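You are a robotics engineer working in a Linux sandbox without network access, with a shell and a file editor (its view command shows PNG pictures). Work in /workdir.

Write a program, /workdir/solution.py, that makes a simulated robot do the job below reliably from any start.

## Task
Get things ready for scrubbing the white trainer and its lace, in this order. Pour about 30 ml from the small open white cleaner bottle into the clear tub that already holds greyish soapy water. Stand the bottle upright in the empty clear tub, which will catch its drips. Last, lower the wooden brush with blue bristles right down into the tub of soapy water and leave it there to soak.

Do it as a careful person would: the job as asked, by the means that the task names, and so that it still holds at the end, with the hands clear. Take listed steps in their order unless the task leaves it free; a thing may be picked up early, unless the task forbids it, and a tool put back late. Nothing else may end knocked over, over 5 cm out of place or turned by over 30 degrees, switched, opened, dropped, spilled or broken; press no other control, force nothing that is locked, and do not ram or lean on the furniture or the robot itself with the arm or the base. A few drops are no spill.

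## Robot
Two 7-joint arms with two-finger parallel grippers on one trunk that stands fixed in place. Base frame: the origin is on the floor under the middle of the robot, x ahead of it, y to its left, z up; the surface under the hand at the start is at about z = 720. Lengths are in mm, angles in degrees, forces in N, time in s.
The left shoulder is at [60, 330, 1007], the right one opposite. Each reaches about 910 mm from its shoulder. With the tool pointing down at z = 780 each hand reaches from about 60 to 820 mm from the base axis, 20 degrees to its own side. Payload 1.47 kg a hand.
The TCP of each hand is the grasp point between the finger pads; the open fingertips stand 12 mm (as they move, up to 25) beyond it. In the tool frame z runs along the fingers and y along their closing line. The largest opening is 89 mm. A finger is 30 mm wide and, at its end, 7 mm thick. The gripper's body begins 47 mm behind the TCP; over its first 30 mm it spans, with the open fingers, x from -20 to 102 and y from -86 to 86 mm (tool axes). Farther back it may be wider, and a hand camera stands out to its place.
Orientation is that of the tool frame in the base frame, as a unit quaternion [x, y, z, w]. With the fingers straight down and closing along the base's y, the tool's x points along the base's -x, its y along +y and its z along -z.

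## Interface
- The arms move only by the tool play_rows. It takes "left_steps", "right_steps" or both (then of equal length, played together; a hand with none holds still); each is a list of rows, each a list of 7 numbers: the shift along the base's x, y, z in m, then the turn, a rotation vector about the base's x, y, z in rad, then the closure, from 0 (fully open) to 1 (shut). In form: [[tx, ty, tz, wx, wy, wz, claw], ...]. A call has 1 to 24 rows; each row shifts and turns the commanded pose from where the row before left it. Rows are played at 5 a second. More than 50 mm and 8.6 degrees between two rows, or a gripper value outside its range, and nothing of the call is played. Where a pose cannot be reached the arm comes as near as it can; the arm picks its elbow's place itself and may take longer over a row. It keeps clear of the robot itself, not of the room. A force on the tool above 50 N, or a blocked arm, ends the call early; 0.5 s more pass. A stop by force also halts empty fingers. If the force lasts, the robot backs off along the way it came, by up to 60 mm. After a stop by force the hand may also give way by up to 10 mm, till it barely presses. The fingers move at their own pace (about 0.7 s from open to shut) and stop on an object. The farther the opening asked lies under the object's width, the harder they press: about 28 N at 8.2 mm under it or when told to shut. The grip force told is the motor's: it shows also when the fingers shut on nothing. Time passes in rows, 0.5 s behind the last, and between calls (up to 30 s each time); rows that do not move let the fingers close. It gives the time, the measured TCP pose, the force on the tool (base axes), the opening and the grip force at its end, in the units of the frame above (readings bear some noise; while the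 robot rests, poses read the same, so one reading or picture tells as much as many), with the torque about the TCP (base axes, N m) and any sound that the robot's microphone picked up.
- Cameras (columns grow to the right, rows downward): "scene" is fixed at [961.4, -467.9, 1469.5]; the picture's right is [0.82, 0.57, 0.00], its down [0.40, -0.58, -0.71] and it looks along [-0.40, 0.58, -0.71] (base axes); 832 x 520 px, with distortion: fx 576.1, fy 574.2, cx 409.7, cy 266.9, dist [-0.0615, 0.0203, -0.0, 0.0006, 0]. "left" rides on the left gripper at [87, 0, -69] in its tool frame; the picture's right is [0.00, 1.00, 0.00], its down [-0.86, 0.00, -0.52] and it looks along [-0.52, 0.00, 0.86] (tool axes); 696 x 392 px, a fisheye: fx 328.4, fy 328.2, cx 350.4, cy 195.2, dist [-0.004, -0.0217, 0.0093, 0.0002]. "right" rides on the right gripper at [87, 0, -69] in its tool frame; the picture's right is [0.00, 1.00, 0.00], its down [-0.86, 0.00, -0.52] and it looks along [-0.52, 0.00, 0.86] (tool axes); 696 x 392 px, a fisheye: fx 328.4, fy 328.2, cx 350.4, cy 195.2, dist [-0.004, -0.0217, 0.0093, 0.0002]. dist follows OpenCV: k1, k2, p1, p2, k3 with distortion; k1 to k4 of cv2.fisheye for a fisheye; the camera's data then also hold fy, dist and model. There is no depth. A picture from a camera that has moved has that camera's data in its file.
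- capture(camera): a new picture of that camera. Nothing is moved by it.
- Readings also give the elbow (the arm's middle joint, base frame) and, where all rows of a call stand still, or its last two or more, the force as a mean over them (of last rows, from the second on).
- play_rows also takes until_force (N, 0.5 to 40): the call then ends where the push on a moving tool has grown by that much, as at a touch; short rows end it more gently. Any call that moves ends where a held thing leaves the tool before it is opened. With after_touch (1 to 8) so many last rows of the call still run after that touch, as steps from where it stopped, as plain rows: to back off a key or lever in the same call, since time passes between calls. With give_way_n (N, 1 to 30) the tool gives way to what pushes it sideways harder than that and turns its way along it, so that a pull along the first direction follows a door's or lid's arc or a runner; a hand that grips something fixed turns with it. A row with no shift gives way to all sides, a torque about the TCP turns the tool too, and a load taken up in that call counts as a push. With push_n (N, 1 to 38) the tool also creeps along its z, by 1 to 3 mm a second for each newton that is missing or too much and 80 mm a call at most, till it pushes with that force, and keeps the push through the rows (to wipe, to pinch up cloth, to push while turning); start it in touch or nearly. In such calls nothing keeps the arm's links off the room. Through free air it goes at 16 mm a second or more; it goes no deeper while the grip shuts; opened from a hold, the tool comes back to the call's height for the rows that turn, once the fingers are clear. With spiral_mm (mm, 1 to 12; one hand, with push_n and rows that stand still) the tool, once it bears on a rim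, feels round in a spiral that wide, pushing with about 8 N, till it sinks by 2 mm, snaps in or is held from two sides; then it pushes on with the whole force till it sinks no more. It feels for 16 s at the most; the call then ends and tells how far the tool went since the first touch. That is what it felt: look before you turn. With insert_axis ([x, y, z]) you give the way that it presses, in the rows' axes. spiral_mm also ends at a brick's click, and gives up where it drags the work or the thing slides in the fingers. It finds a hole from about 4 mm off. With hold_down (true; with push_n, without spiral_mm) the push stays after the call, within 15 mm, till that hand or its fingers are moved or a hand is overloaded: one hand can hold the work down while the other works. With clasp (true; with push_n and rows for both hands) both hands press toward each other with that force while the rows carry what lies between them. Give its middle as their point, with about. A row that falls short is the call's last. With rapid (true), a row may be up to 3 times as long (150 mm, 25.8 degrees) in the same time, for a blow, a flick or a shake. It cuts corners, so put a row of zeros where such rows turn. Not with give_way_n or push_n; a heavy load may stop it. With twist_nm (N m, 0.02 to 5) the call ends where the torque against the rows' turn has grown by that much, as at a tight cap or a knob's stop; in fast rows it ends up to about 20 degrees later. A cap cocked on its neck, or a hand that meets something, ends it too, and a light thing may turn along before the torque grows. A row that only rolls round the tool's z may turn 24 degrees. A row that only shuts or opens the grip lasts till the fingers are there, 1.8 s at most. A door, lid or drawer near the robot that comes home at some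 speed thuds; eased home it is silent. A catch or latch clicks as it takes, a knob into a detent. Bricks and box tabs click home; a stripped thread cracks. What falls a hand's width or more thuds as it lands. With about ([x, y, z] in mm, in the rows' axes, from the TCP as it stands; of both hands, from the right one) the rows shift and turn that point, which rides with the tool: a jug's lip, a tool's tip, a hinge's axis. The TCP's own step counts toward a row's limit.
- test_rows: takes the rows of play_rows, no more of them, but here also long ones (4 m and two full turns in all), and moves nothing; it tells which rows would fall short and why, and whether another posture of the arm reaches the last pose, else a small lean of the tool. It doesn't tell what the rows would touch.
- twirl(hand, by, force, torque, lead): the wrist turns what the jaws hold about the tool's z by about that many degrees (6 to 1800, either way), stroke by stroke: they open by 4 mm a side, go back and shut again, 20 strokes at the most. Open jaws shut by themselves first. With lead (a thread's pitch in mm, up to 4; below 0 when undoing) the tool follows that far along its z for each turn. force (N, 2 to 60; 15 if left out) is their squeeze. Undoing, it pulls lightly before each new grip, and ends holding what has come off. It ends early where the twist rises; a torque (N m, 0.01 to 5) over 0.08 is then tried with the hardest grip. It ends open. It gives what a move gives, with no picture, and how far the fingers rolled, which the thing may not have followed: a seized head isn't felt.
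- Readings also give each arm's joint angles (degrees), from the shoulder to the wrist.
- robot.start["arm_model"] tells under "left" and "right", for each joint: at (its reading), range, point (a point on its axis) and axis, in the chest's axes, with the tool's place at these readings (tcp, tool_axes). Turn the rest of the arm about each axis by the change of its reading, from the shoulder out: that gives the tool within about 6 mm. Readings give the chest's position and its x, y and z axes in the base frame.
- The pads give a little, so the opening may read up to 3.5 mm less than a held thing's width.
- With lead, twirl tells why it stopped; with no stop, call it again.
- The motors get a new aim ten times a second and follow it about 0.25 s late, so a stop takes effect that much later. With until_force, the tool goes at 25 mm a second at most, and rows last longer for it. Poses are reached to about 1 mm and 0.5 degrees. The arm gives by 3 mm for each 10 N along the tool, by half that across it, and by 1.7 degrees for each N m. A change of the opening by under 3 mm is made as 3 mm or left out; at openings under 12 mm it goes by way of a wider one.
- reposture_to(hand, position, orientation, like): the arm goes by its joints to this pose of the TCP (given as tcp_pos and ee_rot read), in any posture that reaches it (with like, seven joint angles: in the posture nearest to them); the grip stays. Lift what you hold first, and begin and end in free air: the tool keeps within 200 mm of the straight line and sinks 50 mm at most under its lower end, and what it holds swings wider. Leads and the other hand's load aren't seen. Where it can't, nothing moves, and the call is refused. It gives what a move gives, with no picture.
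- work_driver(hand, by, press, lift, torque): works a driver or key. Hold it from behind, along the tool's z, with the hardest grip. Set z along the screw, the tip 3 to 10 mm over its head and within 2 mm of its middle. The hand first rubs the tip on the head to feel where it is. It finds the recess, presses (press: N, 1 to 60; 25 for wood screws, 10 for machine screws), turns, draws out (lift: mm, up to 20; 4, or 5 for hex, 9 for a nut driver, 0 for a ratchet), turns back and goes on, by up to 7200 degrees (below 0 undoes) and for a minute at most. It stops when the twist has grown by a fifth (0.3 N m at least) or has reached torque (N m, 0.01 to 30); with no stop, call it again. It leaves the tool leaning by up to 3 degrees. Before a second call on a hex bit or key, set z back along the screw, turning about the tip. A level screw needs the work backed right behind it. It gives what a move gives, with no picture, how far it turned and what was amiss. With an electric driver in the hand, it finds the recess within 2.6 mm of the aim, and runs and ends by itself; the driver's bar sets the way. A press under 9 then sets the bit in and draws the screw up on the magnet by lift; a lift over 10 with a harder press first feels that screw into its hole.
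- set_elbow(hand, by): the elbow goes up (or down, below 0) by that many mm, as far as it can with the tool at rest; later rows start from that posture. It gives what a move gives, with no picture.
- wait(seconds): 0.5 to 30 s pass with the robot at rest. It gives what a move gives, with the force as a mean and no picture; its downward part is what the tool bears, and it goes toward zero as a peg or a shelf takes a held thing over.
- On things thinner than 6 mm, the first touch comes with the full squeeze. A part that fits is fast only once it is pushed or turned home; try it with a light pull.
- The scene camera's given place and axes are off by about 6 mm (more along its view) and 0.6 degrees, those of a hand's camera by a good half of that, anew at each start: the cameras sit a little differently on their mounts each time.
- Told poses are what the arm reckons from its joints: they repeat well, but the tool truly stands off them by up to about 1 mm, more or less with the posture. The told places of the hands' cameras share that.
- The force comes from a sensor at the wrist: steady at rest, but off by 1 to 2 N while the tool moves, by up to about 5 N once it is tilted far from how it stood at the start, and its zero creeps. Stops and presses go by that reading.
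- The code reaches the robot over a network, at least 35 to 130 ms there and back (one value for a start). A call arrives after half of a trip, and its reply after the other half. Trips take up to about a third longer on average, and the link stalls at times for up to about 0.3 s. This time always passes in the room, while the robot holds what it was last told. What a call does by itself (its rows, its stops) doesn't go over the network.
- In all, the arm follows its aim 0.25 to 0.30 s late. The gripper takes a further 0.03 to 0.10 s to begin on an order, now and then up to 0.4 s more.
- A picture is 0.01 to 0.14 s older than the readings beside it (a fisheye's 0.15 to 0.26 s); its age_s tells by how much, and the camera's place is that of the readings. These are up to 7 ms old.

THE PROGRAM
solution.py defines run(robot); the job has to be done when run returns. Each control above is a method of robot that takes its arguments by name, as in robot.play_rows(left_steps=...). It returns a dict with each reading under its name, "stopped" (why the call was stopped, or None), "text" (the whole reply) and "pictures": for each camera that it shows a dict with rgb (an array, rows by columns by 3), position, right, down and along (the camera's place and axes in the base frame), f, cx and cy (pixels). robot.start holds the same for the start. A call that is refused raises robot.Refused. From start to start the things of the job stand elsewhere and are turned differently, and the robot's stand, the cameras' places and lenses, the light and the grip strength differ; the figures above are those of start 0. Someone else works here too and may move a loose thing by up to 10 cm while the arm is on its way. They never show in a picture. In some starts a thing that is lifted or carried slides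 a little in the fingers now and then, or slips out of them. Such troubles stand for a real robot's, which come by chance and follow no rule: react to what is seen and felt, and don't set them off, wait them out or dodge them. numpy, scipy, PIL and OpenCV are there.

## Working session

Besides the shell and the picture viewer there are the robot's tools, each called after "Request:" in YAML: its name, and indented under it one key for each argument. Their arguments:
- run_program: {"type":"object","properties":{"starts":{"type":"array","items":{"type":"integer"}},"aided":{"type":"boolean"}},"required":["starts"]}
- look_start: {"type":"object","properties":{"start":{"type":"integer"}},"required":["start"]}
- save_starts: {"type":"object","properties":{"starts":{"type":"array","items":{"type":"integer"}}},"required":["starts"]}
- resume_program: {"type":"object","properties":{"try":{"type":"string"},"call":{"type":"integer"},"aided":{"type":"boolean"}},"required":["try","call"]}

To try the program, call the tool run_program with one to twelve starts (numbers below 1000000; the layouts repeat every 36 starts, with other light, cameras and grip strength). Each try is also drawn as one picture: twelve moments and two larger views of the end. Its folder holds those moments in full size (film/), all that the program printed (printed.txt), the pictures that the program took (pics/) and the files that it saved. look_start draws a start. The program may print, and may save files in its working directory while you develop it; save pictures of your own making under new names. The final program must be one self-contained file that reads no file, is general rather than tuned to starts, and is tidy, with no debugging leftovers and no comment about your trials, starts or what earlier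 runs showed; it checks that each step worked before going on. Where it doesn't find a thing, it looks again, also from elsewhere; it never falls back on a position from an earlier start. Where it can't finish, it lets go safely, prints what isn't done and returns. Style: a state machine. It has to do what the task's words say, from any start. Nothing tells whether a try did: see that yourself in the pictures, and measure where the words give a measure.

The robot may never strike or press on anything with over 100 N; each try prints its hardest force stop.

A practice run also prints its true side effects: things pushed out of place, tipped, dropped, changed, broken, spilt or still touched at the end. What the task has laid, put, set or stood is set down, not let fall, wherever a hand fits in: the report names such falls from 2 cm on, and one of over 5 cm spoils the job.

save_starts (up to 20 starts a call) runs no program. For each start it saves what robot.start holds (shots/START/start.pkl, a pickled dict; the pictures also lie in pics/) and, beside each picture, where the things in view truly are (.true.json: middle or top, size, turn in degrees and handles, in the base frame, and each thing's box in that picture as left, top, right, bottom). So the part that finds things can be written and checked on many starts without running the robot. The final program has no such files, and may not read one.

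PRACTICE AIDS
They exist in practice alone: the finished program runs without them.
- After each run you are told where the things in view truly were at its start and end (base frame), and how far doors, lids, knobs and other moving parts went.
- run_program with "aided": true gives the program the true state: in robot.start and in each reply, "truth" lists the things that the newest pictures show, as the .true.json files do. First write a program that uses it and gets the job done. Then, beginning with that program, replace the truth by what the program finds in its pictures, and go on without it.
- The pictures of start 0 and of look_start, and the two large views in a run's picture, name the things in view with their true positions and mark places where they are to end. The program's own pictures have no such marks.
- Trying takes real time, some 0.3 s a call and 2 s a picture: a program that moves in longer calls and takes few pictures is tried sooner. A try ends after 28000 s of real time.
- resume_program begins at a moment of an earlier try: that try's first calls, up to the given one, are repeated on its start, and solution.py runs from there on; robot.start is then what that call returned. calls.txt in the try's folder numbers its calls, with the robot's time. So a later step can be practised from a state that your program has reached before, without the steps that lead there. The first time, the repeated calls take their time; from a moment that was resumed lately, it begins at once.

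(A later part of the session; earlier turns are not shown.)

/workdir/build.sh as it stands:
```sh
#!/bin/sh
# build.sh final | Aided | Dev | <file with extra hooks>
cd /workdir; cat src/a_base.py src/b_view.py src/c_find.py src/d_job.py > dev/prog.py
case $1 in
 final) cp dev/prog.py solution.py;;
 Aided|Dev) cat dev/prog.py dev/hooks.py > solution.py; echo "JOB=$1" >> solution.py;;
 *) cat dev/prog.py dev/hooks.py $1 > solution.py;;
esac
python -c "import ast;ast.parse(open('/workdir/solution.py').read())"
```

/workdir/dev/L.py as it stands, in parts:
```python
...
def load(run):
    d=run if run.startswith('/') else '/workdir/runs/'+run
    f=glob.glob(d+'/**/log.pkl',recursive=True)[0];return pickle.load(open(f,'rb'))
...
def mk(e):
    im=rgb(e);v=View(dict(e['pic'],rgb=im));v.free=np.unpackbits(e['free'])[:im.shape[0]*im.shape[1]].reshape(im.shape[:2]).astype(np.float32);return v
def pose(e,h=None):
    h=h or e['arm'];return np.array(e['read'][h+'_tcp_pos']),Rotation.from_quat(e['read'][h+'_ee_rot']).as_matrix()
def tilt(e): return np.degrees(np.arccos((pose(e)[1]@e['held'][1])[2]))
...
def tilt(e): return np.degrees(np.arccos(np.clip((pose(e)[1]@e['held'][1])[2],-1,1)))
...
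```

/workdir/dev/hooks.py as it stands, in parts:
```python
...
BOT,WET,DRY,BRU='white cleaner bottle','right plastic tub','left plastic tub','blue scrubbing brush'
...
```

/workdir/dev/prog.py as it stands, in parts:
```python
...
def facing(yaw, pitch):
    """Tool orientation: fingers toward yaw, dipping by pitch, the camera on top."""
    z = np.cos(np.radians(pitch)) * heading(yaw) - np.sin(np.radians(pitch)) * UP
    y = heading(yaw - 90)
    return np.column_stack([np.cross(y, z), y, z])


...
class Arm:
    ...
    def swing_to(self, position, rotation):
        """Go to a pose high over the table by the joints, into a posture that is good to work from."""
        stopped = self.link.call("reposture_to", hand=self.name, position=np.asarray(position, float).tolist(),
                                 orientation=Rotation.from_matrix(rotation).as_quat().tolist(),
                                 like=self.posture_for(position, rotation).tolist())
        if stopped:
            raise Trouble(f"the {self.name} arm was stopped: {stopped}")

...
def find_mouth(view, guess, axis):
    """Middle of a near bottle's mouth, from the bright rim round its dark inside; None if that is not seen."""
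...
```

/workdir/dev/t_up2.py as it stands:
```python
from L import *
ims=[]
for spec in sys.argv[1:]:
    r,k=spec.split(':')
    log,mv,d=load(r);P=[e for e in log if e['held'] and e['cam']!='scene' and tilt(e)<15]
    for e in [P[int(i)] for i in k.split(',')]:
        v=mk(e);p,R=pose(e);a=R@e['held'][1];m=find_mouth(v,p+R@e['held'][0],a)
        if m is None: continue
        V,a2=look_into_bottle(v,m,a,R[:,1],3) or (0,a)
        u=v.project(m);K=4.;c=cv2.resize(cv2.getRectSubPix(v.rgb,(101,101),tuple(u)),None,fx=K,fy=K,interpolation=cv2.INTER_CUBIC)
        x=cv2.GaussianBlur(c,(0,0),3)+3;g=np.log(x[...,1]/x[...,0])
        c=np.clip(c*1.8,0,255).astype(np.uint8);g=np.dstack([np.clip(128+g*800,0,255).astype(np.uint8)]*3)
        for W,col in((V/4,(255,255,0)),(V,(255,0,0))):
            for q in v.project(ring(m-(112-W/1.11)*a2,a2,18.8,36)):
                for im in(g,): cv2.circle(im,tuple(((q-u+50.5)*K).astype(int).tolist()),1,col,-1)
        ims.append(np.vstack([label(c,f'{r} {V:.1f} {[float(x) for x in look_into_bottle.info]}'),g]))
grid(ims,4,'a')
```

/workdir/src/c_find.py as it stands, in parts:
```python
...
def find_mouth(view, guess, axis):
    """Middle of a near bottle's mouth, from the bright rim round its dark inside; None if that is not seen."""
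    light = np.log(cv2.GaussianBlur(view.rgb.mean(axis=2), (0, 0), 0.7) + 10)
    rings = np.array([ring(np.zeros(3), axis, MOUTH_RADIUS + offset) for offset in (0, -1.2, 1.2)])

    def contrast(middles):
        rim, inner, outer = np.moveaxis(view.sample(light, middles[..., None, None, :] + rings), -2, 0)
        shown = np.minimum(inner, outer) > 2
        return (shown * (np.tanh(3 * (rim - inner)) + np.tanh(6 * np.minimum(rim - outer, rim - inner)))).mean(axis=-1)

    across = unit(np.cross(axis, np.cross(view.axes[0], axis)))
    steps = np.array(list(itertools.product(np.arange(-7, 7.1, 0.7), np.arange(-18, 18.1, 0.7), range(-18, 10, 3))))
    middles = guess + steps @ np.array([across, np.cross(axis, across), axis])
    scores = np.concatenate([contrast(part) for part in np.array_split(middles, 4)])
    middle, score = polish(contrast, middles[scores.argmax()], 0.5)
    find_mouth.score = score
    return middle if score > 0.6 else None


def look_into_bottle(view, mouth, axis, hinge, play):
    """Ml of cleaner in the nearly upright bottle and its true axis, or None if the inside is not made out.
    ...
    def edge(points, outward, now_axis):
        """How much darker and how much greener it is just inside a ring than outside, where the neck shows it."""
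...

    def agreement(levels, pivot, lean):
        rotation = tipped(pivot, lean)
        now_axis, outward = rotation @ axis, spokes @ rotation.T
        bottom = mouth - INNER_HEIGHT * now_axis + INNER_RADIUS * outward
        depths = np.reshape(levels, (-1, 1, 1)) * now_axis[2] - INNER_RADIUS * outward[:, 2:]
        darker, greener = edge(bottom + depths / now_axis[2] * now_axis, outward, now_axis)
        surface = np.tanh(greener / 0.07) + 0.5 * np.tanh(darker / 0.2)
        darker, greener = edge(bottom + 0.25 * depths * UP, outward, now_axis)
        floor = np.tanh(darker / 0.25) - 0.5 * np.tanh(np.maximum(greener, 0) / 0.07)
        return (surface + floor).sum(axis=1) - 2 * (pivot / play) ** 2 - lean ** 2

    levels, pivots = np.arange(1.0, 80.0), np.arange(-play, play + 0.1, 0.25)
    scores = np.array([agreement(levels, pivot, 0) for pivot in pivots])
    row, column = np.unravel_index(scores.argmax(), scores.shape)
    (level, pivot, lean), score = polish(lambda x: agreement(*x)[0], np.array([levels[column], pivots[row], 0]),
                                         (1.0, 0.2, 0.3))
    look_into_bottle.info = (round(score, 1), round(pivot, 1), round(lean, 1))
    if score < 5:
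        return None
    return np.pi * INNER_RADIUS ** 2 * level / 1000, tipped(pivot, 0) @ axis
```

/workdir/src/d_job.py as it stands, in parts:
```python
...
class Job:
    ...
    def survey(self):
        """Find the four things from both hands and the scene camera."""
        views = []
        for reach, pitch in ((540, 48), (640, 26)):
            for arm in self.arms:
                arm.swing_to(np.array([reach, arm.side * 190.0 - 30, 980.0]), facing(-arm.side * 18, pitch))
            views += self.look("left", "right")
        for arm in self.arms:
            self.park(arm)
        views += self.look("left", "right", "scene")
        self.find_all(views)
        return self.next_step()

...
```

View /workdir/view/a.png

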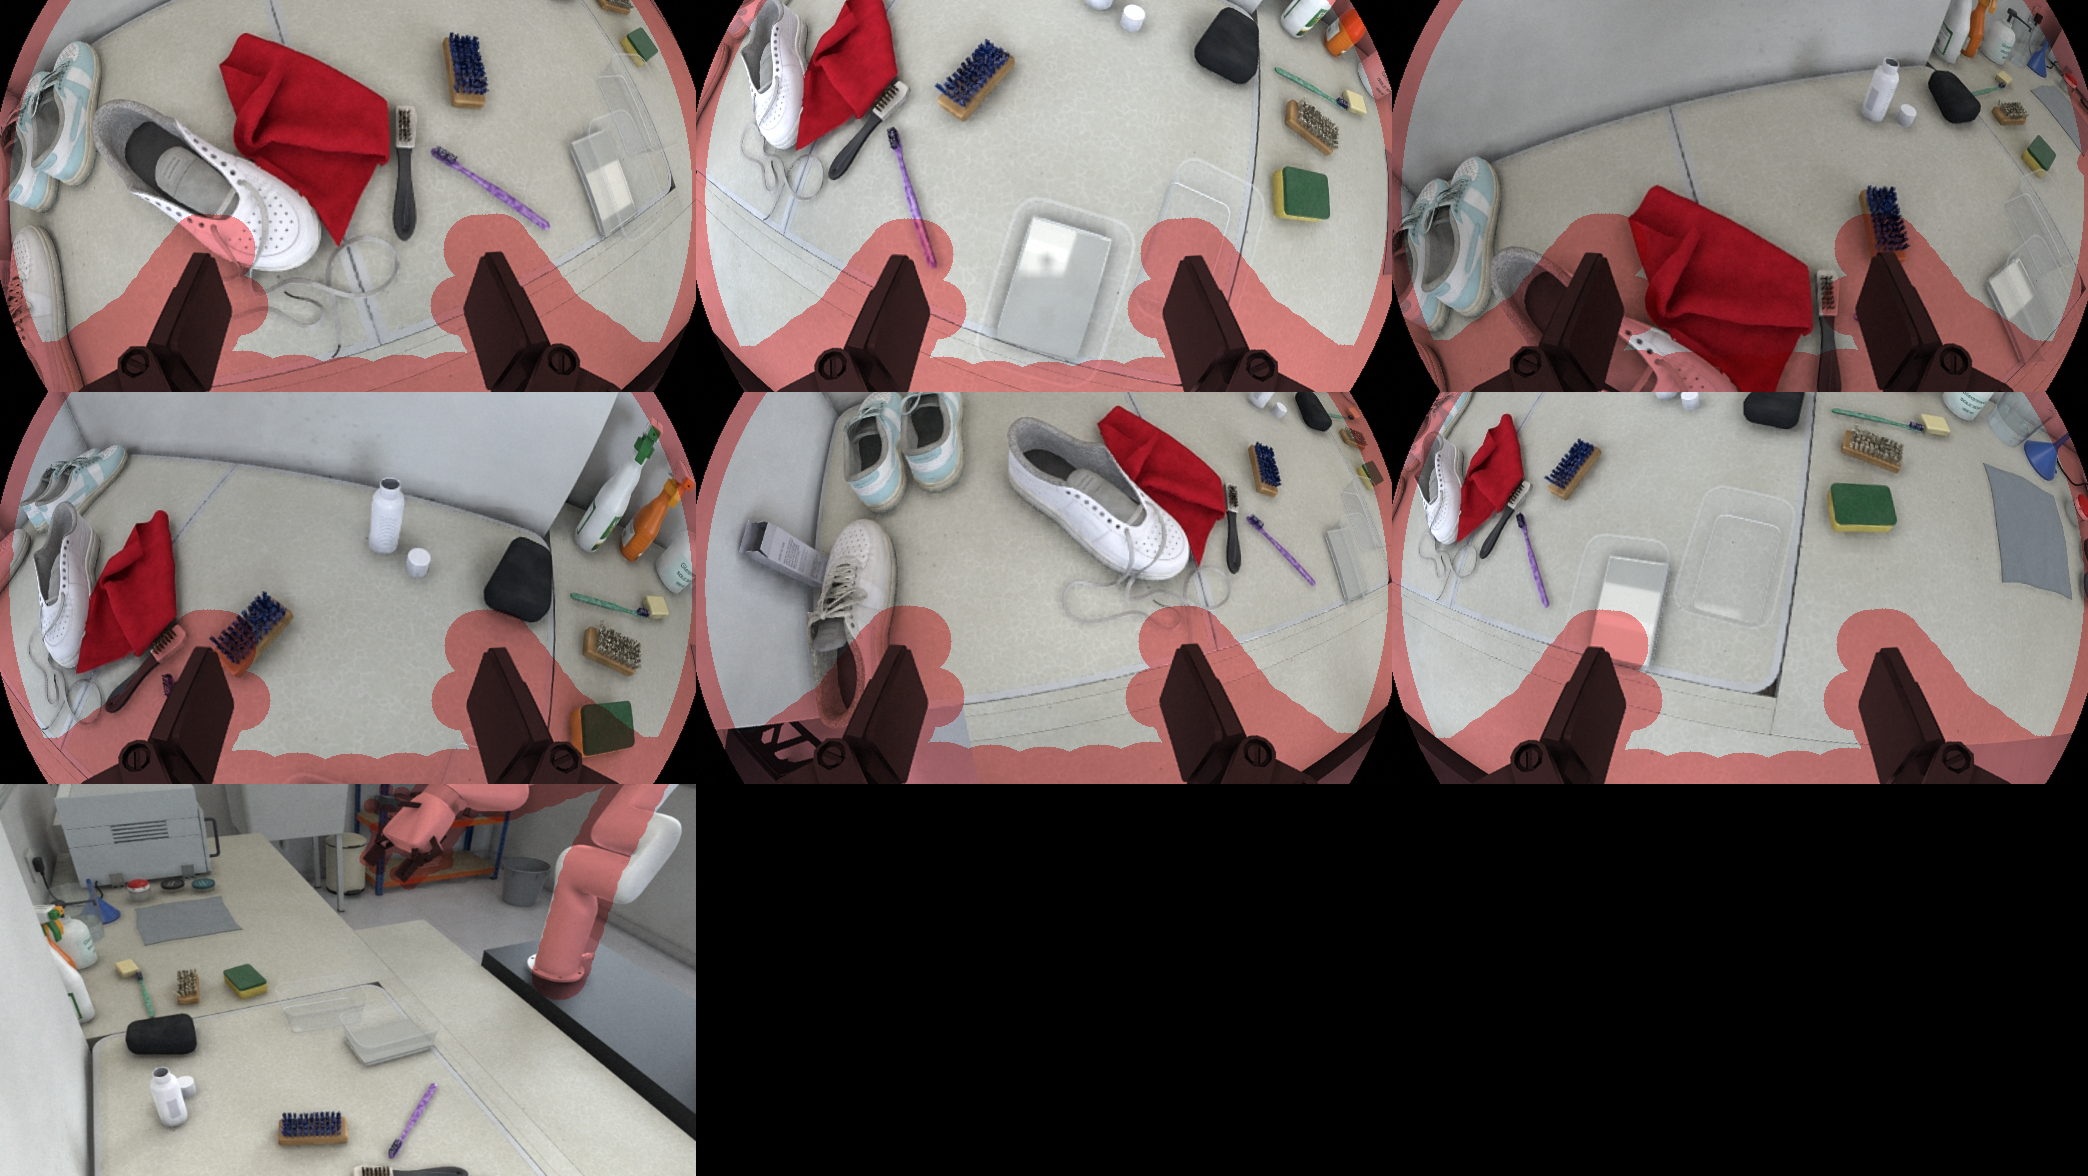

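```bash
cd /workdir && python - <<'E'
p='src/d_job.py';s=open(p).read()
s=s.replace('''        for reach, pitch in ((540, 48), (640, 26)):
            for arm in self.arms:
                arm.swing_to(np.array([reach, arm.side * 190.0 - 30, 980.0]), facing(-arm.side * 18, pitch))
''','''        for reach, middle, pitch in ((560, -60, 48), (640, 0, 26)):
            for arm in self.arms:
                arm.swing_to(np.array([reach, middle + arm.side * 175.0, 980.0]), facing(-arm.side * 16, pitch))
''')
open(p,'w').write(s)
E
./build.sh Aided
```

```text
(no output)
```

Request:
run_program:
  starts: [37,38,40,41,42,43,44,45,46,47,48,49]
  aided: true

```text
start 37: the program ran to its end; ended at 218 s after 163 calls; force stops 0; side effects: none; picture: runs/015_start37/film.png
truly, at the start (base frame, mm): white cleaner bottle middle [769.0, 53.0, 777.0], turned -140.0 degrees; right plastic tub middle [615.0, 2.0, 751.0], turned -94.0 degrees; left plastic tub middle [700.0, -160.0, 751.0], turned -90.0 degrees; blue scrubbing brush middle [872.0, 136.0, 737.0], turned -37.0 degrees; purple toothbrush middle [624.0, 161.0, 728.0], turned 40.0 degrees; black suede brush middle [680.0, 259.0, 730.0], turned -20.0 degrees; white shoelace middle [605.0, 429.0, 735.0]
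truly, at the end (base frame, mm): white cleaner bottle middle [705.0, -160.0, 781.0], turned -153.0 degrees; right plastic tub middle [615.0, 2.0, 751.0], turned -94.0 degrees; left plastic tub middle [700.0, -160.0, 751.0], turned -90.0 degrees; blue scrubbing brush middle [615.0, 1.0, 741.0], turned -4.0 degrees; white shoelace middle [605.0, 429.0, 735.0]; unlaced white trainer middle [730.0, 486.0, 773.0], turned -138.0 degrees; black suede brush middle [680.0, 259.0, 730.0], turned -20.0 degrees; purple toothbrush middle [624.0, 161.0, 728.0], turned 40.0 degrees; sponge middle [780.0, -330.0, 736.0]; red cloth middle [789.0, 354.0, 733.0], its own corners [[621.0, 359.0, 743.0], [802.0, 344.0, 725.0], [881.0, 437.0, 723.0], [838.0, 363.0, 773.0]], 45% lying open
truly, parts that move: spray bottle trigger turns from 0 (shut) to 20 (open) degrees: -0 at the start, -0 to -0 on the way, -0 at the end
Done: about 32 ml poured, the bottle stands in the empty tub, the brush soaks.
[52.9, 52.0] [(None, 52.4), (93.7, 20.9), (93.7, 22.3)]

start 38: the program ran to its end; ended at 158 s after 116 calls; force stops 0; side effects: none; picture: runs/015_start38/film.png
truly, at the start (base frame, mm): white cleaner bottle middle [889.0, 25.0, 777.0], turned 115.0 degrees; right plastic tub middle [580.0, 10.0, 751.0], turned 0.0 degrees; left plastic tub middle [629.0, -173.0, 751.0], turned -81.0 degrees; blue scrubbing brush middle [762.0, 166.0, 737.0], turned 107.0 degrees; purple toothbrush middle [574.0, 161.0, 728.0], turned 40.0 degrees; black suede brush middle [630.0, 259.0, 730.0], turned -20.0 degrees; white shoelace middle [555.0, 429.0, 735.0]; sponge middle [730.0, -330.0, 736.0]
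truly, at the end (base frame, mm): white cleaner bottle middle [628.0, -174.0, 781.0], turned 94.0 degrees; right plastic tub middle [580.0, 10.0, 751.0], turned 0.0 degrees; left plastic tub middle [629.0, -173.0, 751.0], turned -81.0 degrees; blue scrubbing brush middle [580.0, 11.0, 741.0], turned 90.0 degrees; white shoelace middle [555.0, 429.0, 735.0]; unlaced white trainer middle [680.0, 486.0, 773.0], turned -138.0 degrees; black suede brush middle [630.0, 259.0, 730.0], turned -20.0 degrees; sponge middle [730.0, -330.0, 736.0]; purple toothbrush middle [574.0, 161.0, 728.0], turned 40.0 degrees; red cloth middle [739.0, 354.0, 733.0], its own corners [[571.0, 359.0, 743.0], [752.0, 344.0, 725.0], [831.0, 437.0, 723.0], [788.0, 363.0, 773.0]], 45% lying open
truly, parts that move: spray bottle trigger turns from 0 (shut) to 20 (open) degrees: -0 at the start, -0 to -0 on the way, -0 at the end
Done: about 30 ml poured, the bottle stands in the empty tub, the brush soaks.
[59.0, 58.8] [(None, 58.9), (91.3, 28.9), (91.3, 29.0)]

start 40: the program ran to its end; ended at 154 s after 116 calls; force stops 0; side effects: none; picture: runs/015_start40/film.png
truly, at the start (base frame, mm): white cleaner bottle middle [810.0, 221.0, 777.0], turned 153.0 degrees; right plastic tub middle [580.0, 60.0, 751.0], turned 0.0 degrees; left plastic tub middle [650.0, -110.0, 751.0], turned -90.0 degrees; blue scrubbing brush middle [725.0, 166.0, 737.0], turned 64.0 degrees; purple toothbrush middle [574.0, 211.0, 728.0], turned 40.0 degrees; black suede brush middle [630.0, 309.0, 730.0], turned -20.0 degrees; white shoelace middle [555.0, 479.0, 735.0]
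truly, at the end (base frame, mm): white cleaner bottle middle [650.0, -112.0, 781.0], turned 125.0 degrees; right plastic tub middle [580.0, 61.0, 751.0], turned 0.0 degrees; left plastic tub middle [650.0, -110.0, 751.0], turned -90.0 degrees; blue scrubbing brush middle [582.0, 63.0, 741.0], turned -95.0 degrees; white shoelace middle [555.0, 479.0, 735.0]; black suede brush middle [630.0, 309.0, 730.0], turned -20.0 degrees; purple toothbrush middle [574.0, 211.0, 728.0], turned 40.0 degrees; unlaced white trainer middle [680.0, 536.0, 773.0], turned -138.0 degrees; red cloth middle [739.0, 404.0, 733.0], its own corners [[571.0, 409.0, 743.0], [752.0, 394.0, 725.0], [831.0, 487.0, 723.0], [788.0, 413.0, 773.0]], 45% lying open; sponge middle [730.0, -280.0, 736.0]
truly, parts that move: spray bottle trigger turns from 0 (shut) to 20 (open) degrees: -0 at the start, -0 to -0 on the way, -0 at the end
Done: about 29 ml poured, the bottle stands in the empty tub, the brush soaks.
[47.9, 46.8] [(None, 47.4), (95.6, 18.7), (95.6, 19.4)]

start 41: the program ran to its end; ended at 204 s after 142 calls; force stops 0; side effects: none; picture: runs/015_start41/film.png
truly, at the start (base frame, mm): white cleaner bottle middle [760.0, -147.0, 777.0], turned -129.0 degrees; right plastic tub middle [568.0, -6.0, 751.0], turned -111.0 degrees; left plastic tub middle [600.0, -185.0, 751.0], turned 97.0 degrees; blue scrubbing brush middle [809.0, 141.0, 737.0], turned -47.0 degrees; purple toothbrush middle [574.0, 161.0, 728.0], turned 40.0 degrees; black suede brush middle [630.0, 259.0, 730.0], turned -20.0 degrees; white shoelace middle [555.0, 429.0, 735.0]
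truly, at the end (base frame, mm): white cleaner bottle middle [602.0, -185.0, 781.0], turned -129.0 degrees; right plastic tub middle [568.0, -6.0, 751.0], turned -111.0 degrees; left plastic tub middle [600.0, -185.0, 751.0], turned 97.0 degrees; blue scrubbing brush middle [568.0, -6.0, 741.0], turned -21.0 degrees; white shoelace middle [555.0, 429.0, 735.0]; unlaced white trainer middle [680.0, 486.0, 773.0], turned -138.0 degrees; black suede brush middle [630.0, 259.0, 730.0], turned -20.0 degrees; sponge middle [730.0, -330.0, 736.0]; purple toothbrush middle [574.0, 161.0, 728.0], turned 40.0 degrees; red cloth middle [739.0, 354.0, 733.0], its own corners [[571.0, 359.0, 743.0], [752.0, 344.0, 725.0], [831.0, 437.0, 723.0], [788.0, 363.0, 773.0]], 45% lying open
truly, parts that move: spray bottle trigger turns from 0 (shut) to 20 (open) degrees: -0 at the start, -0 to -0 on the way, -0 at the end
take_brush: the hand met something beside the brush
Done: about 43 ml poured, the bottle stands in the empty tub, the brush soaks.
[43.8, 41.9] [(None, 42.9), (97.5, 27.0), (106.0, 0.0), (106.0, 0.0)]

start 42: the program ran to its end; ended at 147 s after 105 calls; force stops 0; side effects: none; picture: runs/015_start42/film.png
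truly, at the start (base frame, mm): white cleaner bottle middle [716.0, 108.0, 777.0], turned -63.0 degrees; right plastic tub middle [625.0, 5.0, 751.0], turned -94.0 degrees; left plastic tub middle [650.0, -160.0, 751.0], turned -90.0 degrees; blue scrubbing brush middle [808.0, 148.0, 737.0], turned -81.0 degrees; purple toothbrush middle [574.0, 161.0, 728.0], turned 40.0 degrees; black suede brush middle [630.0, 259.0, 730.0], turned -20.0 degrees; white shoelace middle [555.0, 429.0, 735.0]
truly, at the end (base frame, mm): white cleaner bottle middle [655.0, -161.0, 781.0], turned -81.0 degrees; right plastic tub middle [625.0, 5.0, 751.0], turned -94.0 degrees; left plastic tub middle [650.0, -160.0, 751.0], turned -90.0 degrees; blue scrubbing brush middle [625.0, 6.0, 741.0], turned -4.0 degrees; white shoelace middle [555.0, 429.0, 735.0]; unlaced white trainer middle [680.0, 486.0, 773.0], turned -138.0 degrees; black suede brush middle [630.0, 259.0, 730.0], turned -20.0 degrees; sponge middle [730.0, -330.0, 736.0]; purple toothbrush middle [574.0, 161.0, 728.0], turned 40.0 degrees; red cloth middle [739.0, 354.0, 733.0], its own corners [[571.0, 359.0, 743.0], [752.0, 344.0, 725.0], [831.0, 437.0, 723.0], [788.0, 363.0, 773.0]], 45% lying open
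truly, parts that move: spray bottle trigger turns from 0 (shut) to 20 (open) degrees: -0 at the start, -0 to -0 on the way, -0 at the end
Done: about 33 ml poured, the bottle stands in the empty tub, the brush soaks.
[56.6, 56.8] [(None, 56.7), (92.2, 24.1), (92.2, 24.0)]

start 43: the program ran to its end; ended at 237 s after 177 calls; force stops 0; side effects: none; picture: runs/015_start43/film.png
truly, at the start (base frame, mm): white cleaner bottle middle [862.0, 237.0, 777.0], turned -7.0 degrees; right plastic tub middle [598.0, 48.0, 751.0], turned -115.0 degrees; left plastic tub middle [650.0, -110.0, 751.0], turned -90.0 degrees; blue scrubbing brush middle [794.0, 172.0, 737.0], turned -178.0 degrees; black suede brush middle [630.0, 309.0, 730.0], turned -20.0 degrees; purple toothbrush middle [574.0, 212.0, 728.0], turned 40.0 degrees; white shoelace middle [555.0, 480.0, 735.0]; red cloth middle [739.0, 404.0, 733.0], its own corners [[571.0, 409.0, 743.0], [752.0, 394.0, 725.0], [830.0, 487.0, 723.0], [788.0, 413.0, 773.0]], 45% lying open; unlaced white trainer middle [680.0, 536.0, 773.0], turned -138.0 degrees
truly, at the end (base frame, mm): white cleaner bottle middle [648.0, -111.0, 781.0], turned -37.0 degrees; right plastic tub middle [598.0, 48.0, 751.0], turned -115.0 degrees; left plastic tub middle [650.0, -110.0, 751.0], turned -90.0 degrees; blue scrubbing brush middle [599.0, 48.0, 741.0], turned 155.0 degrees; white shoelace middle [555.0, 480.0, 735.0]; black suede brush middle [630.0, 309.0, 730.0], turned -20.0 degrees; purple toothbrush middle [574.0, 212.0, 728.0], turned 40.0 degrees; unlaced white trainer middle [680.0, 536.0, 773.0], turned -138.0 degrees; red cloth middle [739.0, 404.0, 733.0], its own corners [[571.0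, 409.0, 743.0], [752.0, 394.0, 725.0], [830.0, 487.0, 723.0], [788.0, 413.0, 773.0]], 45% lying open; sponge middle [730.0, -280.0, 736.0]
truly, parts that move: spray bottle trigger turns from 0 (shut) to 20 (open) degrees: -0 at the start, -0 to -0 on the way, -0 at the end
take_bottle: the bottle's mouth is not seen in the hand
pour: the bottle has slid too far down
Done: about 30 ml poured, the bottle stands in the empty tub, the brush soaks.
[51.0, 50.3, 50.7, 0.3, 2.8, 49.9, 48.5] [(None, 50.3), (None, 49.9), (94.7, 19.5), (94.7, 19.8)]

start 44: the program ran to its end; ended at 145 s after 105 calls; force stops 0; side effects: none; picture: runs/015_start44/film.png
truly, at the start (base frame, mm): white cleaner bottle middle [862.0, -108.0, 777.0], turned -10.0 degrees; right plastic tub middle [602.0, 47.0, 751.0], turned -115.0 degrees; left plastic tub middle [700.0, -110.0, 751.0], turned -90.0 degrees; blue scrubbing brush middle [812.0, 194.0, 737.0], turned 55.0 degrees
truly, at the end (base frame, mm): white cleaner bottle middle [701.0, -108.0, 781.0], turned -7.0 degrees; right plastic tub middle [602.0, 47.0, 751.0], turned -115.0 degrees; left plastic tub middle [700.0, -110.0, 751.0], turned -90.0 degrees; blue scrubbing brush middle [603.0, 43.0, 741.0], turned -24.0 degrees; white shoelace middle [605.0, 480.0, 735.0]; black suede brush middle [680.0, 309.0, 730.0], turned -20.0 degrees; purple toothbrush middle [624.0, 212.0, 728.0], turned 40.0 degrees; unlaced white trainer middle [730.0, 536.0, 773.0], turned -138.0 degrees; red cloth middle [789.0, 404.0, 733.0], its own corners [[621.0, 409.0, 743.0], [802.0, 394.0, 725.0], [880.0, 487.0, 723.0], [838.0, 413.0, 773.0]], 45% lying open
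truly, parts that move: spray bottle trigger turns from 0 (shut) to 20 (open) degrees: -0 at the start, -0 to -0 on the way, -0 at the end; small spray bottle trigger turns from 0 (shut) to 20 (open) degrees: -0 at the start, -0 to -0 on the way, -0 at the end
Done: about 32 ml poured, the bottle stands in the empty tub, the brush soaks.
[55.9, 54.5] [(None, 55.2), (92.7, 23.4), (92.7, 24.6)]

start 45: the program ran to its end; ended at 147 s after 109 calls; force stops 0; side effects: none; picture: runs/015_start45/film.png
truly, at the start (base frame, mm): white cleaner bottle middle [914.0, 247.0, 777.0], turned -131.0 degrees; right plastic tub middle [529.0, 5.0, 751.0], turned 87.0 degrees; left plastic tub middle [598.0, -172.0, 751.0], turned -70.0 degrees; blue scrubbing brush middle [787.0, 160.0, 737.0], turned -172.0 degrees
truly, at the end (base frame, mm): white cleaner bottle middle [602.0, -174.0, 781.0], turned -158.0 degrees; right plastic tub middle [529.0, 5.0, 751.0], turned 87.0 degrees; left plastic tub middle [598.0, -172.0, 751.0], turned -70.0 degrees; blue scrubbing brush middle [529.0, 4.0, 741.0], turned 178.0 degrees; white shoelace middle [555.0, 429.0, 735.0]; unlaced white trainer middle [680.0, 486.0, 773.0], turned -138.0 degrees; black suede brush middle [630.0, 259.0, 730.0], turned -20.0 degrees; sponge middle [730.0, -330.0, 736.0]; purple toothbrush middle [574.0, 161.0, 728.0], turned 40.0 degrees; red cloth middle [739.0, 354.0, 733.0], its own corners [[571.0, 359.0, 743.0], [752.0, 344.0, 725.0], [831.0, 437.0, 723.0], [788.0, 363.0, 773.0]], 45% lying open
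truly, parts that move: spray bottle trigger turns from 0 (shut) to 20 (open) degrees: -0 at the start, -0 to -0 on the way, -0 at the end
Done: about 30 ml poured, the bottle stands in the empty tub, the brush soaks.
[47.1, 45.9] [(None, 46.5), (95.9, 16.5), (95.9, 15.9)]

start 46: the program ran to its end; ended at 164 s after 120 calls; force stops 0; side effects: none; picture: runs/015_start46/film.png
truly, at the start (base frame, mm): white cleaner bottle middle [709.0, 5.0, 777.0], turned 65.0 degrees; right plastic tub middle [526.0, 71.0, 751.0], turned -89.0 degrees; left plastic tub middle [696.0, -123.0, 751.0], turned -113.0 degrees; blue scrubbing brush middle [795.0, 208.0, 737.0], turned 5.0 degrees; purple toothbrush middle [574.0, 212.0, 728.0], turned 40.0 degrees; black suede brush middle [630.0, 309.0, 730.0], turned -20.0 degrees; white shoelace middle [555.0, 480.0, 735.0]
truly, at the end (base frame, mm): white cleaner bottle middle [698.0, -124.0, 781.0], turned 55.0 degrees; right plastic tub middle [526.0, 71.0, 751.0], turned -89.0 degrees; left plastic tub middle [696.0, -123.0, 751.0], turned -113.0 degrees; blue scrubbing brush middle [527.0, 71.0, 741.0], turned 1.0 degrees; white shoelace middle [555.0, 480.0, 735.0]; black suede brush middle [630.0, 309.0, 730.0], turned -20.0 degrees; purple toothbrush middle [574.0, 212.0, 728.0], turned 40.0 degrees; unlaced white trainer middle [680.0, 536.0, 773.0], turned -138.0 degrees; red cloth middle [739.0, 404.0, 733.0], its own corners [[571.0, 409.0, 743.0], [752.0, 394.0, 725.0], [830.0, 487.0, 723.0], [788.0, 413.0, 773.0]], 45% lying open; sponge middle [730.0, -280.0, 736.0]
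truly, parts that move: spray bottle trigger turns from 0 (shut) to 20 (open) degrees: -0 at the start, -0 to -0 on the way, -0 at the end
take_brush: the hand met something beside the brush
Done: about 32 ml poured, the bottle stands in the empty tub, the brush soaks.
[57.6, 57.7] [(None, 57.7), (91.8, 25.4), (91.8, 25.5)]

start 47: the program ran to its end; ended at 179 s after 133 calls; force stops 0; side effects: none; picture: runs/015_start47/film.png
truly, at the start (base frame, mm): white cleaner bottle middle [889.0, 84.0, 777.0], turned -9.0 degrees; right plastic tub middle [607.0, 13.0, 751.0], turned -87.0 degrees; left plastic tub middle [650.0, -160.0, 751.0], turned -90.0 degrees; blue scrubbing brush middle [742.0, 131.0, 737.0], turned 75.0 degrees; purple toothbrush middle [574.0, 161.0, 728.0], turned 40.0 degrees; black suede brush middle [630.0, 259.0, 730.0], turned -20.0 degrees; white shoelace middle [555.0, 429.0, 735.0]
truly, at the end (base frame, mm): white cleaner bottle middle [649.0, -158.0, 781.0], turned -40.0 degrees; right plastic tub middle [607.0, 13.0, 751.0], turned -87.0 degrees; left plastic tub middle [650.0, -160.0, 751.0], turned -90.0 degrees; blue scrubbing brush middle [609.0, 13.0, 741.0], turned -177.0 degrees; white shoelace middle [555.0, 429.0, 735.0]; unlaced white trainer middle [680.0, 486.0, 773.0], turned -138.0 degrees; black suede brush middle [630.0, 259.0, 730.0], turned -20.0 degrees; sponge middle [730.0, -330.0, 736.0]; purple toothbrush middle [574.0, 161.0, 728.0], turned 40.0 degrees; red cloth middle [739.0, 354.0, 733.0], its own corners [[571.0, 359.0, 743.0], [752.0, 344.0, 725.0], [831.0, 437.0, 723.0], [788.0, 363.0, 773.0]], 45% lying open
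truly, parts that move: spray bottle trigger turns from 0 (shut) to 20 (open) degrees: -0 at the start, -0 to -0 on the way, -0 at the end
take_bottle: the bottle's mouth is not seen in the hand
Done: about 34 ml poured, the bottle stands in the empty tub, the brush soaks.
[47.1, 46.4, 45.7] [(None, 46.4), (96.0, 12.4), (96.0, 12.8)]

start 48: the program ran to its end; ended at 139 s after 104 calls; force stops 0; side effects: none; picture: runs/015_start48/film.png
truly, at the start (base frame, mm): white cleaner bottle middle [904.0, 66.0, 777.0], turned -5.0 degrees; right plastic tub middle [613.0, -12.0, 751.0], turned -76.0 degrees; left plastic tub middle [659.0, -190.0, 751.0], turned -104.0 degrees; blue scrubbing brush middle [808.0, 166.0, 737.0], turned 113.0 degrees; purple toothbrush middle [574.0, 161.0, 728.0], turned 40.0 degrees; black suede brush middle [630.0, 259.0, 730.0], turned -20.0 degrees; white shoelace middle [555.0, 429.0, 735.0]
truly, at the end (base frame, mm): white cleaner bottle middle [659.0, -187.0, 781.0], turned -29.0 degrees; right plastic tub middle [613.0, -12.0, 751.0], turned -76.0 degrees; left plastic tub middle [659.0, -190.0, 751.0], turned -104.0 degrees; blue scrubbing brush middle [616.0, -12.0, 741.0], turned -166.0 degrees; white shoelace middle [555.0, 429.0, 735.0]; unlaced white trainer middle [680.0, 486.0, 773.0], turned -138.0 degrees; black suede brush middle [630.0, 259.0, 730.0], turned -20.0 degrees; sponge middle [730.0, -330.0, 736.0]; purple toothbrush middle [574.0, 161.0, 728.0], turned 40.0 degrees; red cloth middle [739.0, 354.0, 733.0], its own corners [[571.0, 359.0, 743.0], [752.0, 344.0, 725.0], [831.0, 437.0, 723.0], [788.0, 363.0, 773.0]], 45% lying open
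truly, parts that move: spray bottle trigger turns from 0 (shut) to 20 (open) degrees: -0 at the start, -0 to -0 on the way, -0 at the end
Done: about 28 ml poured, the bottle stands in the empty tub, the brush soaks.
[61.3, 62.0] [(None, 61.6), (90.4, 33.3), (90.4, 34.0)]

start 49: the program ran to its end; ended at 161 s after 118 calls; force stops 0; side effects: none; picture: runs/015_start49/film.png
truly, at the start (base frame, mm): white cleaner bottle middle [850.0, -29.0, 777.0], turned 179.0 degrees; right plastic tub middle [580.0, 10.0, 751.0], turned 0.0 degrees; left plastic tub middle [618.0, -171.0, 751.0], turned -88.0 degrees; blue scrubbing brush middle [832.0, 134.0, 737.0], turned -150.0 degrees; purple toothbrush middle [574.0, 161.0, 728.0], turned 40.0 degrees; black suede brush middle [630.0, 259.0, 730.0], turned -20.0 degrees; white shoelace middle [555.0, 429.0, 735.0]
truly, at the end (base frame, mm): white cleaner bottle middle [616.0, -170.0, 781.0], turned 168.0 degrees; right plastic tub middle [580.0, 10.0, 751.0], turned 0.0 degrees; left plastic tub middle [618.0, -171.0, 751.0], turned -88.0 degrees; blue scrubbing brush middle [581.0, 11.0, 741.0], turned 90.0 degrees; white shoelace middle [555.0, 429.0, 735.0]; unlaced white trainer middle [680.0, 486.0, 773.0], turned -138.0 degrees; black suede brush middle [630.0, 259.0, 730.0], turned -20.0 degrees; sponge middle [730.0, -330.0, 736.0]; purple toothbrush middle [574.0, 161.0, 728.0], turned 40.0 degrees; red cloth middle [739.0, 354.0, 733.0], its own corners [[571.0, 359.0, 743.0], [752.0, 344.0, 725.0], [831.0, 437.0, 723.0], [788.0, 363.0, 773.0]], 45% lying open
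truly, parts that move: spray bottle trigger turns from 0 (shut) to 20 (open) degrees: -0 at the start, -0 to -0 on the way, -0 at the end
Done: about 30 ml poured, the bottle stands in the empty tub, the brush soaks.
[46.0, 45.0] [(None, 45.5), (96.3, 15.5), (96.3, 15.5)]
```

```bash
cd /workdir/dev && python - <<'E'
from L import *
for r in ('015_start41','015_start43','015_start47'):
    log,mv,d=load(r);P=[e for e in log if e['held'] and e['cam']!='scene' and tilt(e)<15]
    print(r,[(i,e['stack'][-3][:5] if e['stack'][-3]!='look_over' else 'br',e['truth'][BOT]['tilt'],round(e['truth'][BOT]['centre'][2]),e['read'][e['arm']+'_grip_width']) for i,e in enumerate(P)])
E
python t_up2.py 015_start41:3,4 015_start43:5,7
```

```text
015_start41 [(0, 'run', 0, 777, 38.4), (1, 'run', 0, 910, 38.4), (2, 'bring', 1, 911, 38.4), (3, 'bring', 0, 911, 38.4), (4, 'bring', 2, 911, 38.4), (5, 'bring', 4, 907, 38.4), (6, 'bring', 0, 908, 38.4), (7, 'bring', 1, 912, 38.1), (8, 'run', 0, 859, 38.1)]
015_start43 [(0, 'run', 0, 777, 38.2), (1, 'run', 1, 889, 38.2), (2, 'run', 0, 777, 38.2), (3, 'run', 7, 876, 38.2), (4, 'bring', 6, 876, 38.2), (5, 'run', 0, 777, 38.2), (6, 'run', 2, 907, 38.2), (7, 'bring', 6, 902, 38.2), (8, 'bring', 2, 902, 38.2), (9, 'bring', 7, 900, 38.2), (10, 'bring', 0, 902, 38.2), (11, 'bring', 0, 900, 38.2), (12, 'bring', 1, 901, 38.2), (13, 'run', 0, 863, 38.2)]
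015_start47 [(0, 'run', 0, 777, 39.6), (1, 'run', 1, 885, 38.7), (2, 'run', 0, 777, 38.4), (3, 'run', 0, 910, 38.4), (4, 'bring', 1, 908, 38.4), (5, 'bring', 6, 906, 38.4), (6, 'bring', 0, 907, 38.4), (7, 'bring', 0, 907, 38.4), (8, 'run', 0, 863, 38.4)]
```

View /workdir/view/a.png

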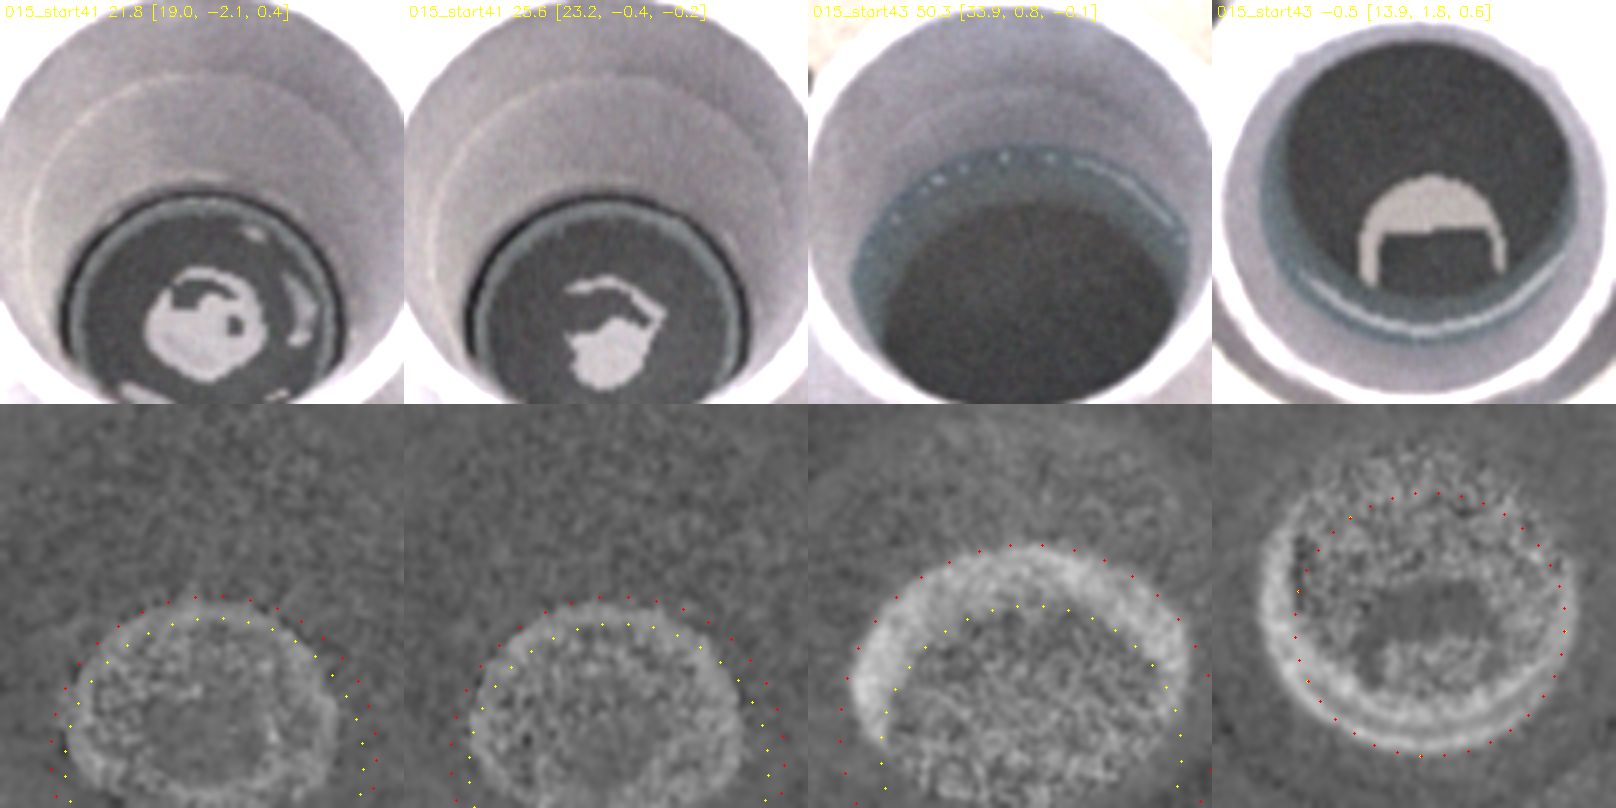

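```bash
cd /workdir/dev && python - <<'E'
from L import *
import glob
print({k:v for k,v in load('015_start41')[0][20]['truth'][BOT].items()})
for d in sorted(glob.glob('/workdir/runs/01[345]_*')):
    log,mv,_=load(d);P=[e for e in log if e['held'] and e['cam']!='scene']
    out=[];last=None
    for e in P:
        v=mk(e);p,R=pose(e);a=R@e['held'][1];m=find_mouth(v,p+R@e['held'][0],a)
        c=R.T@(np.array(e['truth'][BOT]['centre'])-p)
        if e['stack'][-3]=='run' and abs(e['truth'][BOT]['centre'][2]-777)<1: last=None;a0=e['held'][1];f0=np.cross([0,1,0],a0)
        cur=np.array([c@a0,c@f0,*(((R.T@(m-p))@a0,(R.T@(m-p))@f0) if m is not None else (np.nan,np.nan))])
        if last is not None and np.nanmax(abs(cur-last))>2: out.append(f"t{e['read']['t']:.0f}/{tilt(e):.0f}° c{np.round(cur-last)[:2]} m{np.round(cur-last)[2:]}")
        last=cur
    if out: print(d[-7:],'; '.join(out))
E
```

```text
{'name': 'white cleaner bottle', 'centre': [513.0, -41.0, 911.0], 'size': [40.0, 40.0, 114.0], 'yaw': -111.0, 'tilt': 0, 'foot_top_z': [853.0, 968.0]}
start39 t44/1° c[-0.  0.] m[-1. -2.]
start68 t55/67° c[ 2. -1.] m[ 0. -0.]
start36 t109/0° c[ 3. -2.] m[ 1. -1.]
start39 t73/0° c[-1. -0.] m[-3. -2.]; t110/1° c[ 1. -0.] m[-2.  1.]
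start68 t114/0° c[-2.  1.] m[ 0. -1.]
start41 t108/0° c[-3.  4.] m[-1.  5.]; t115/0° c[4. 6.] m[3. 4.]
start43 t42/1° c[-24.  -6.] m[nan nan]; t76/1° c[-34.  -7.] m[-16.   2.]; t81/0° c[ 0. -0.] m[-19.  -2.]; t118/1° c[-3.  1.] m[-2.  2.]; t122/0° c[-5.  2.] m[-6.  6.]; t132/65° c[-1. -0.] m[-2.  3.]
start47 t41/1° c[-25.  -1.] m[nan nan]; t80/0° c[-2.  0.] m[-1.  2.]; t107/0° c[-2. -1.] m[-2.  6.]
```

```bash
cd /workdir && python - <<'E'
p='src/c_find.py';s=open(p).read()
s=s.replace("range(-18, 10, 3))))","range(-42, 10, 3))))").replace("np.array_split(middles, 4)","np.array_split(middles, 8)")
s=s.replace("""    look_into_bottle.info = (round(score, 1), round(pivot, 1), round(lean, 1))
""","""    look_into_bottle.info = (round(score, 1), round(pivot, 1), round(lean, 1))
    look_into_bottle.parts = agreement(level, pivot, lean, True)
""")
s=s.replace("def agreement(levels, pivot, lean):","def agreement(levels, pivot, lean, parts=False):")
s=s.replace("""        darker, greener = edge(bottom + 0.25""","""        first = darker, greener
        darker, greener = edge(bottom + 0.25""")
s=s.replace("""        return (surface + floor).sum""","""        if parts:
            return first, (darker, greener)
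        return (surface + floor).sum""")
open(p,'w').write(s)
E
./build.sh Aided; cd dev; cat > t_g3.py <<'E'
from L import *
for d in sorted(glob.glob('/workdir/runs/01[345]_*')):
    log,mv,_=load(d);P=[e for e in log if e['held'] and e['cam']!='scene']
    k=[i for i,e in enumerate(P) if tilt(e)>40][0]
    out=''
    for e in [P[k-1],P[k+1]]:
        v=mk(e);p,R=pose(e);a=R@e['held'][1];m=find_mouth(v,p+R@e['held'][0],a)
        sl=np.linalg.norm(m-p-R@e['held'][0])
        V,a2=look_into_bottle(v,m,a,R[:,1],min(2+2*sl,20)) or (0,a)
        (d1,g1),(d2,g2)=look_into_bottle.parts;w=d1!=0;w2=d2!=0
        out+=' | %5.1f sc%4.1f pv%4.1f n%2d d%.2f g%.3f fl d%.2f'%(V,*look_into_bottle.info[:2],w.sum(),np.median(d1[w]),np.median(g1[w]),np.median(d2[w2]))
    print(d[-10:].replace('start',''),out)
E
python t_g3.py
```

```text
13_36  |  54.6 sc38.5 pv-0.0 n19 d0.19 g0.072 fl d0.19 |  23.4 sc51.1 pv-0.1 n27 d0.34 g0.058 fl d0.24
13_39  |  54.0 sc30.8 pv-0.1 n20 d0.21 g0.060 fl d0.12 |  14.6 sc18.1 pv-1.9 n15 d0.16 g0.036 fl d0.20
13_68  |  45.0 sc40.7 pv-0.1 n23 d0.13 g0.063 fl d0.19 |  -3.6 sc37.9 pv 1.3 n30 d0.24 g0.013 fl d0.27
13_71  |  46.4 sc35.3 pv 0.1 n22 d0.14 g0.057 fl d0.17 |  -1.7 sc31.7 pv 1.4 n26 d0.21 g0.013 fl d0.23
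14_36  |  54.3 sc36.9 pv 0.1 n20 d0.17 g0.067 fl d0.18 |  24.8 sc48.3 pv-0.2 n26 d0.31 g0.057 fl d0.24
14_39  |  54.8 sc35.9 pv-0.1 n20 d0.17 g0.064 fl d0.18 |  25.7 sc34.8 pv-2.3 n21 d0.26 g0.050 fl d0.22
14_68  |  45.3 sc41.4 pv-0.1 n23 d0.15 g0.062 fl d0.20 |  -4.5 sc36.8 pv 1.3 n30 d0.24 g0.013 fl d0.28
14_71  |  46.1 sc38.9 pv 0.4 n22 d0.15 g0.067 fl d0.19 |  18.3 sc44.9 pv 0.1 n26 d0.25 g0.048 fl d0.24
15_37  |  52.3 sc39.3 pv-0.0 n19 d0.20 g0.072 fl d0.18 |  20.6 sc50.9 pv-0.1 n27 d0.34 g0.052 fl d0.24
15_38  |  58.8 sc30.9 pv-0.1 n18 d0.11 g0.063 fl d0.15 |  29.1 sc40.7 pv 0.1 n24 d0.23 g0.048 fl d0.20
15_40  |  46.9 sc41.5 pv 0.1 n24 d0.12 g0.063 fl d0.17 |  18.9 sc49.7 pv-0.1 n29 d0.17 g0.045 fl d0.32
15_41  |  42.5 sc45.5 pv-0.0 n24 d0.17 g0.063 fl d0.21 |  21.9 sc19.7 pv-2.1 n27 d0.21 g0.007 fl d0.22
15_42  |  56.9 sc35.6 pv-0.1 n15 d0.19 g0.066 fl d0.18 |  23.9 sc62.0 pv-0.0 n31 d0.36 g0.057 fl d0.30
15_43  |   2.8 sc29.7 pv-1.9 n60 d0.07 g0.015 fl d0.07 |  39.6 sc24.4 pv 5.5 n21 d0.15 g0.055 fl d0.06
15_44  |  54.5 sc34.6 pv-0.0 n18 d0.17 g0.064 fl d0.17 |  23.4 sc44.5 pv 0.0 n25 d0.30 g0.050 fl d0.21
15_45  |  46.1 sc39.9 pv-0.4 n22 d0.15 g0.063 fl d0.19 |  -6.2 sc36.1 pv 0.7 n29 d0.22 g0.011 fl d0.26
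15_46  |  57.8 sc34.6 pv-0.1 n15 d0.21 g0.069 fl d0.17 |  25.6 sc58.8 pv-0.1 n29 d0.39 g0.063 fl d0.26
15_47  |  45.6 sc42.0 pv 1.3 n22 d0.17 g0.063 fl d0.22 |  14.4 sc86.6 pv 5.4 n60 d0.32 g0.041 fl d0.32
15_48  |  61.9 sc21.1 pv-0.1 n18 d0.05 g0.050 fl d0.13 |  33.1 sc32.1 pv 0.1 n21 d0.24 g0.056 fl d0.16
15_49  |  45.0 sc40.5 pv 0.0 n23 d0.15 g0.063 fl d0.17 |  -6.0 sc28.7 pv-0.5 n27 d0.16 g0.007 fl d0.23
```

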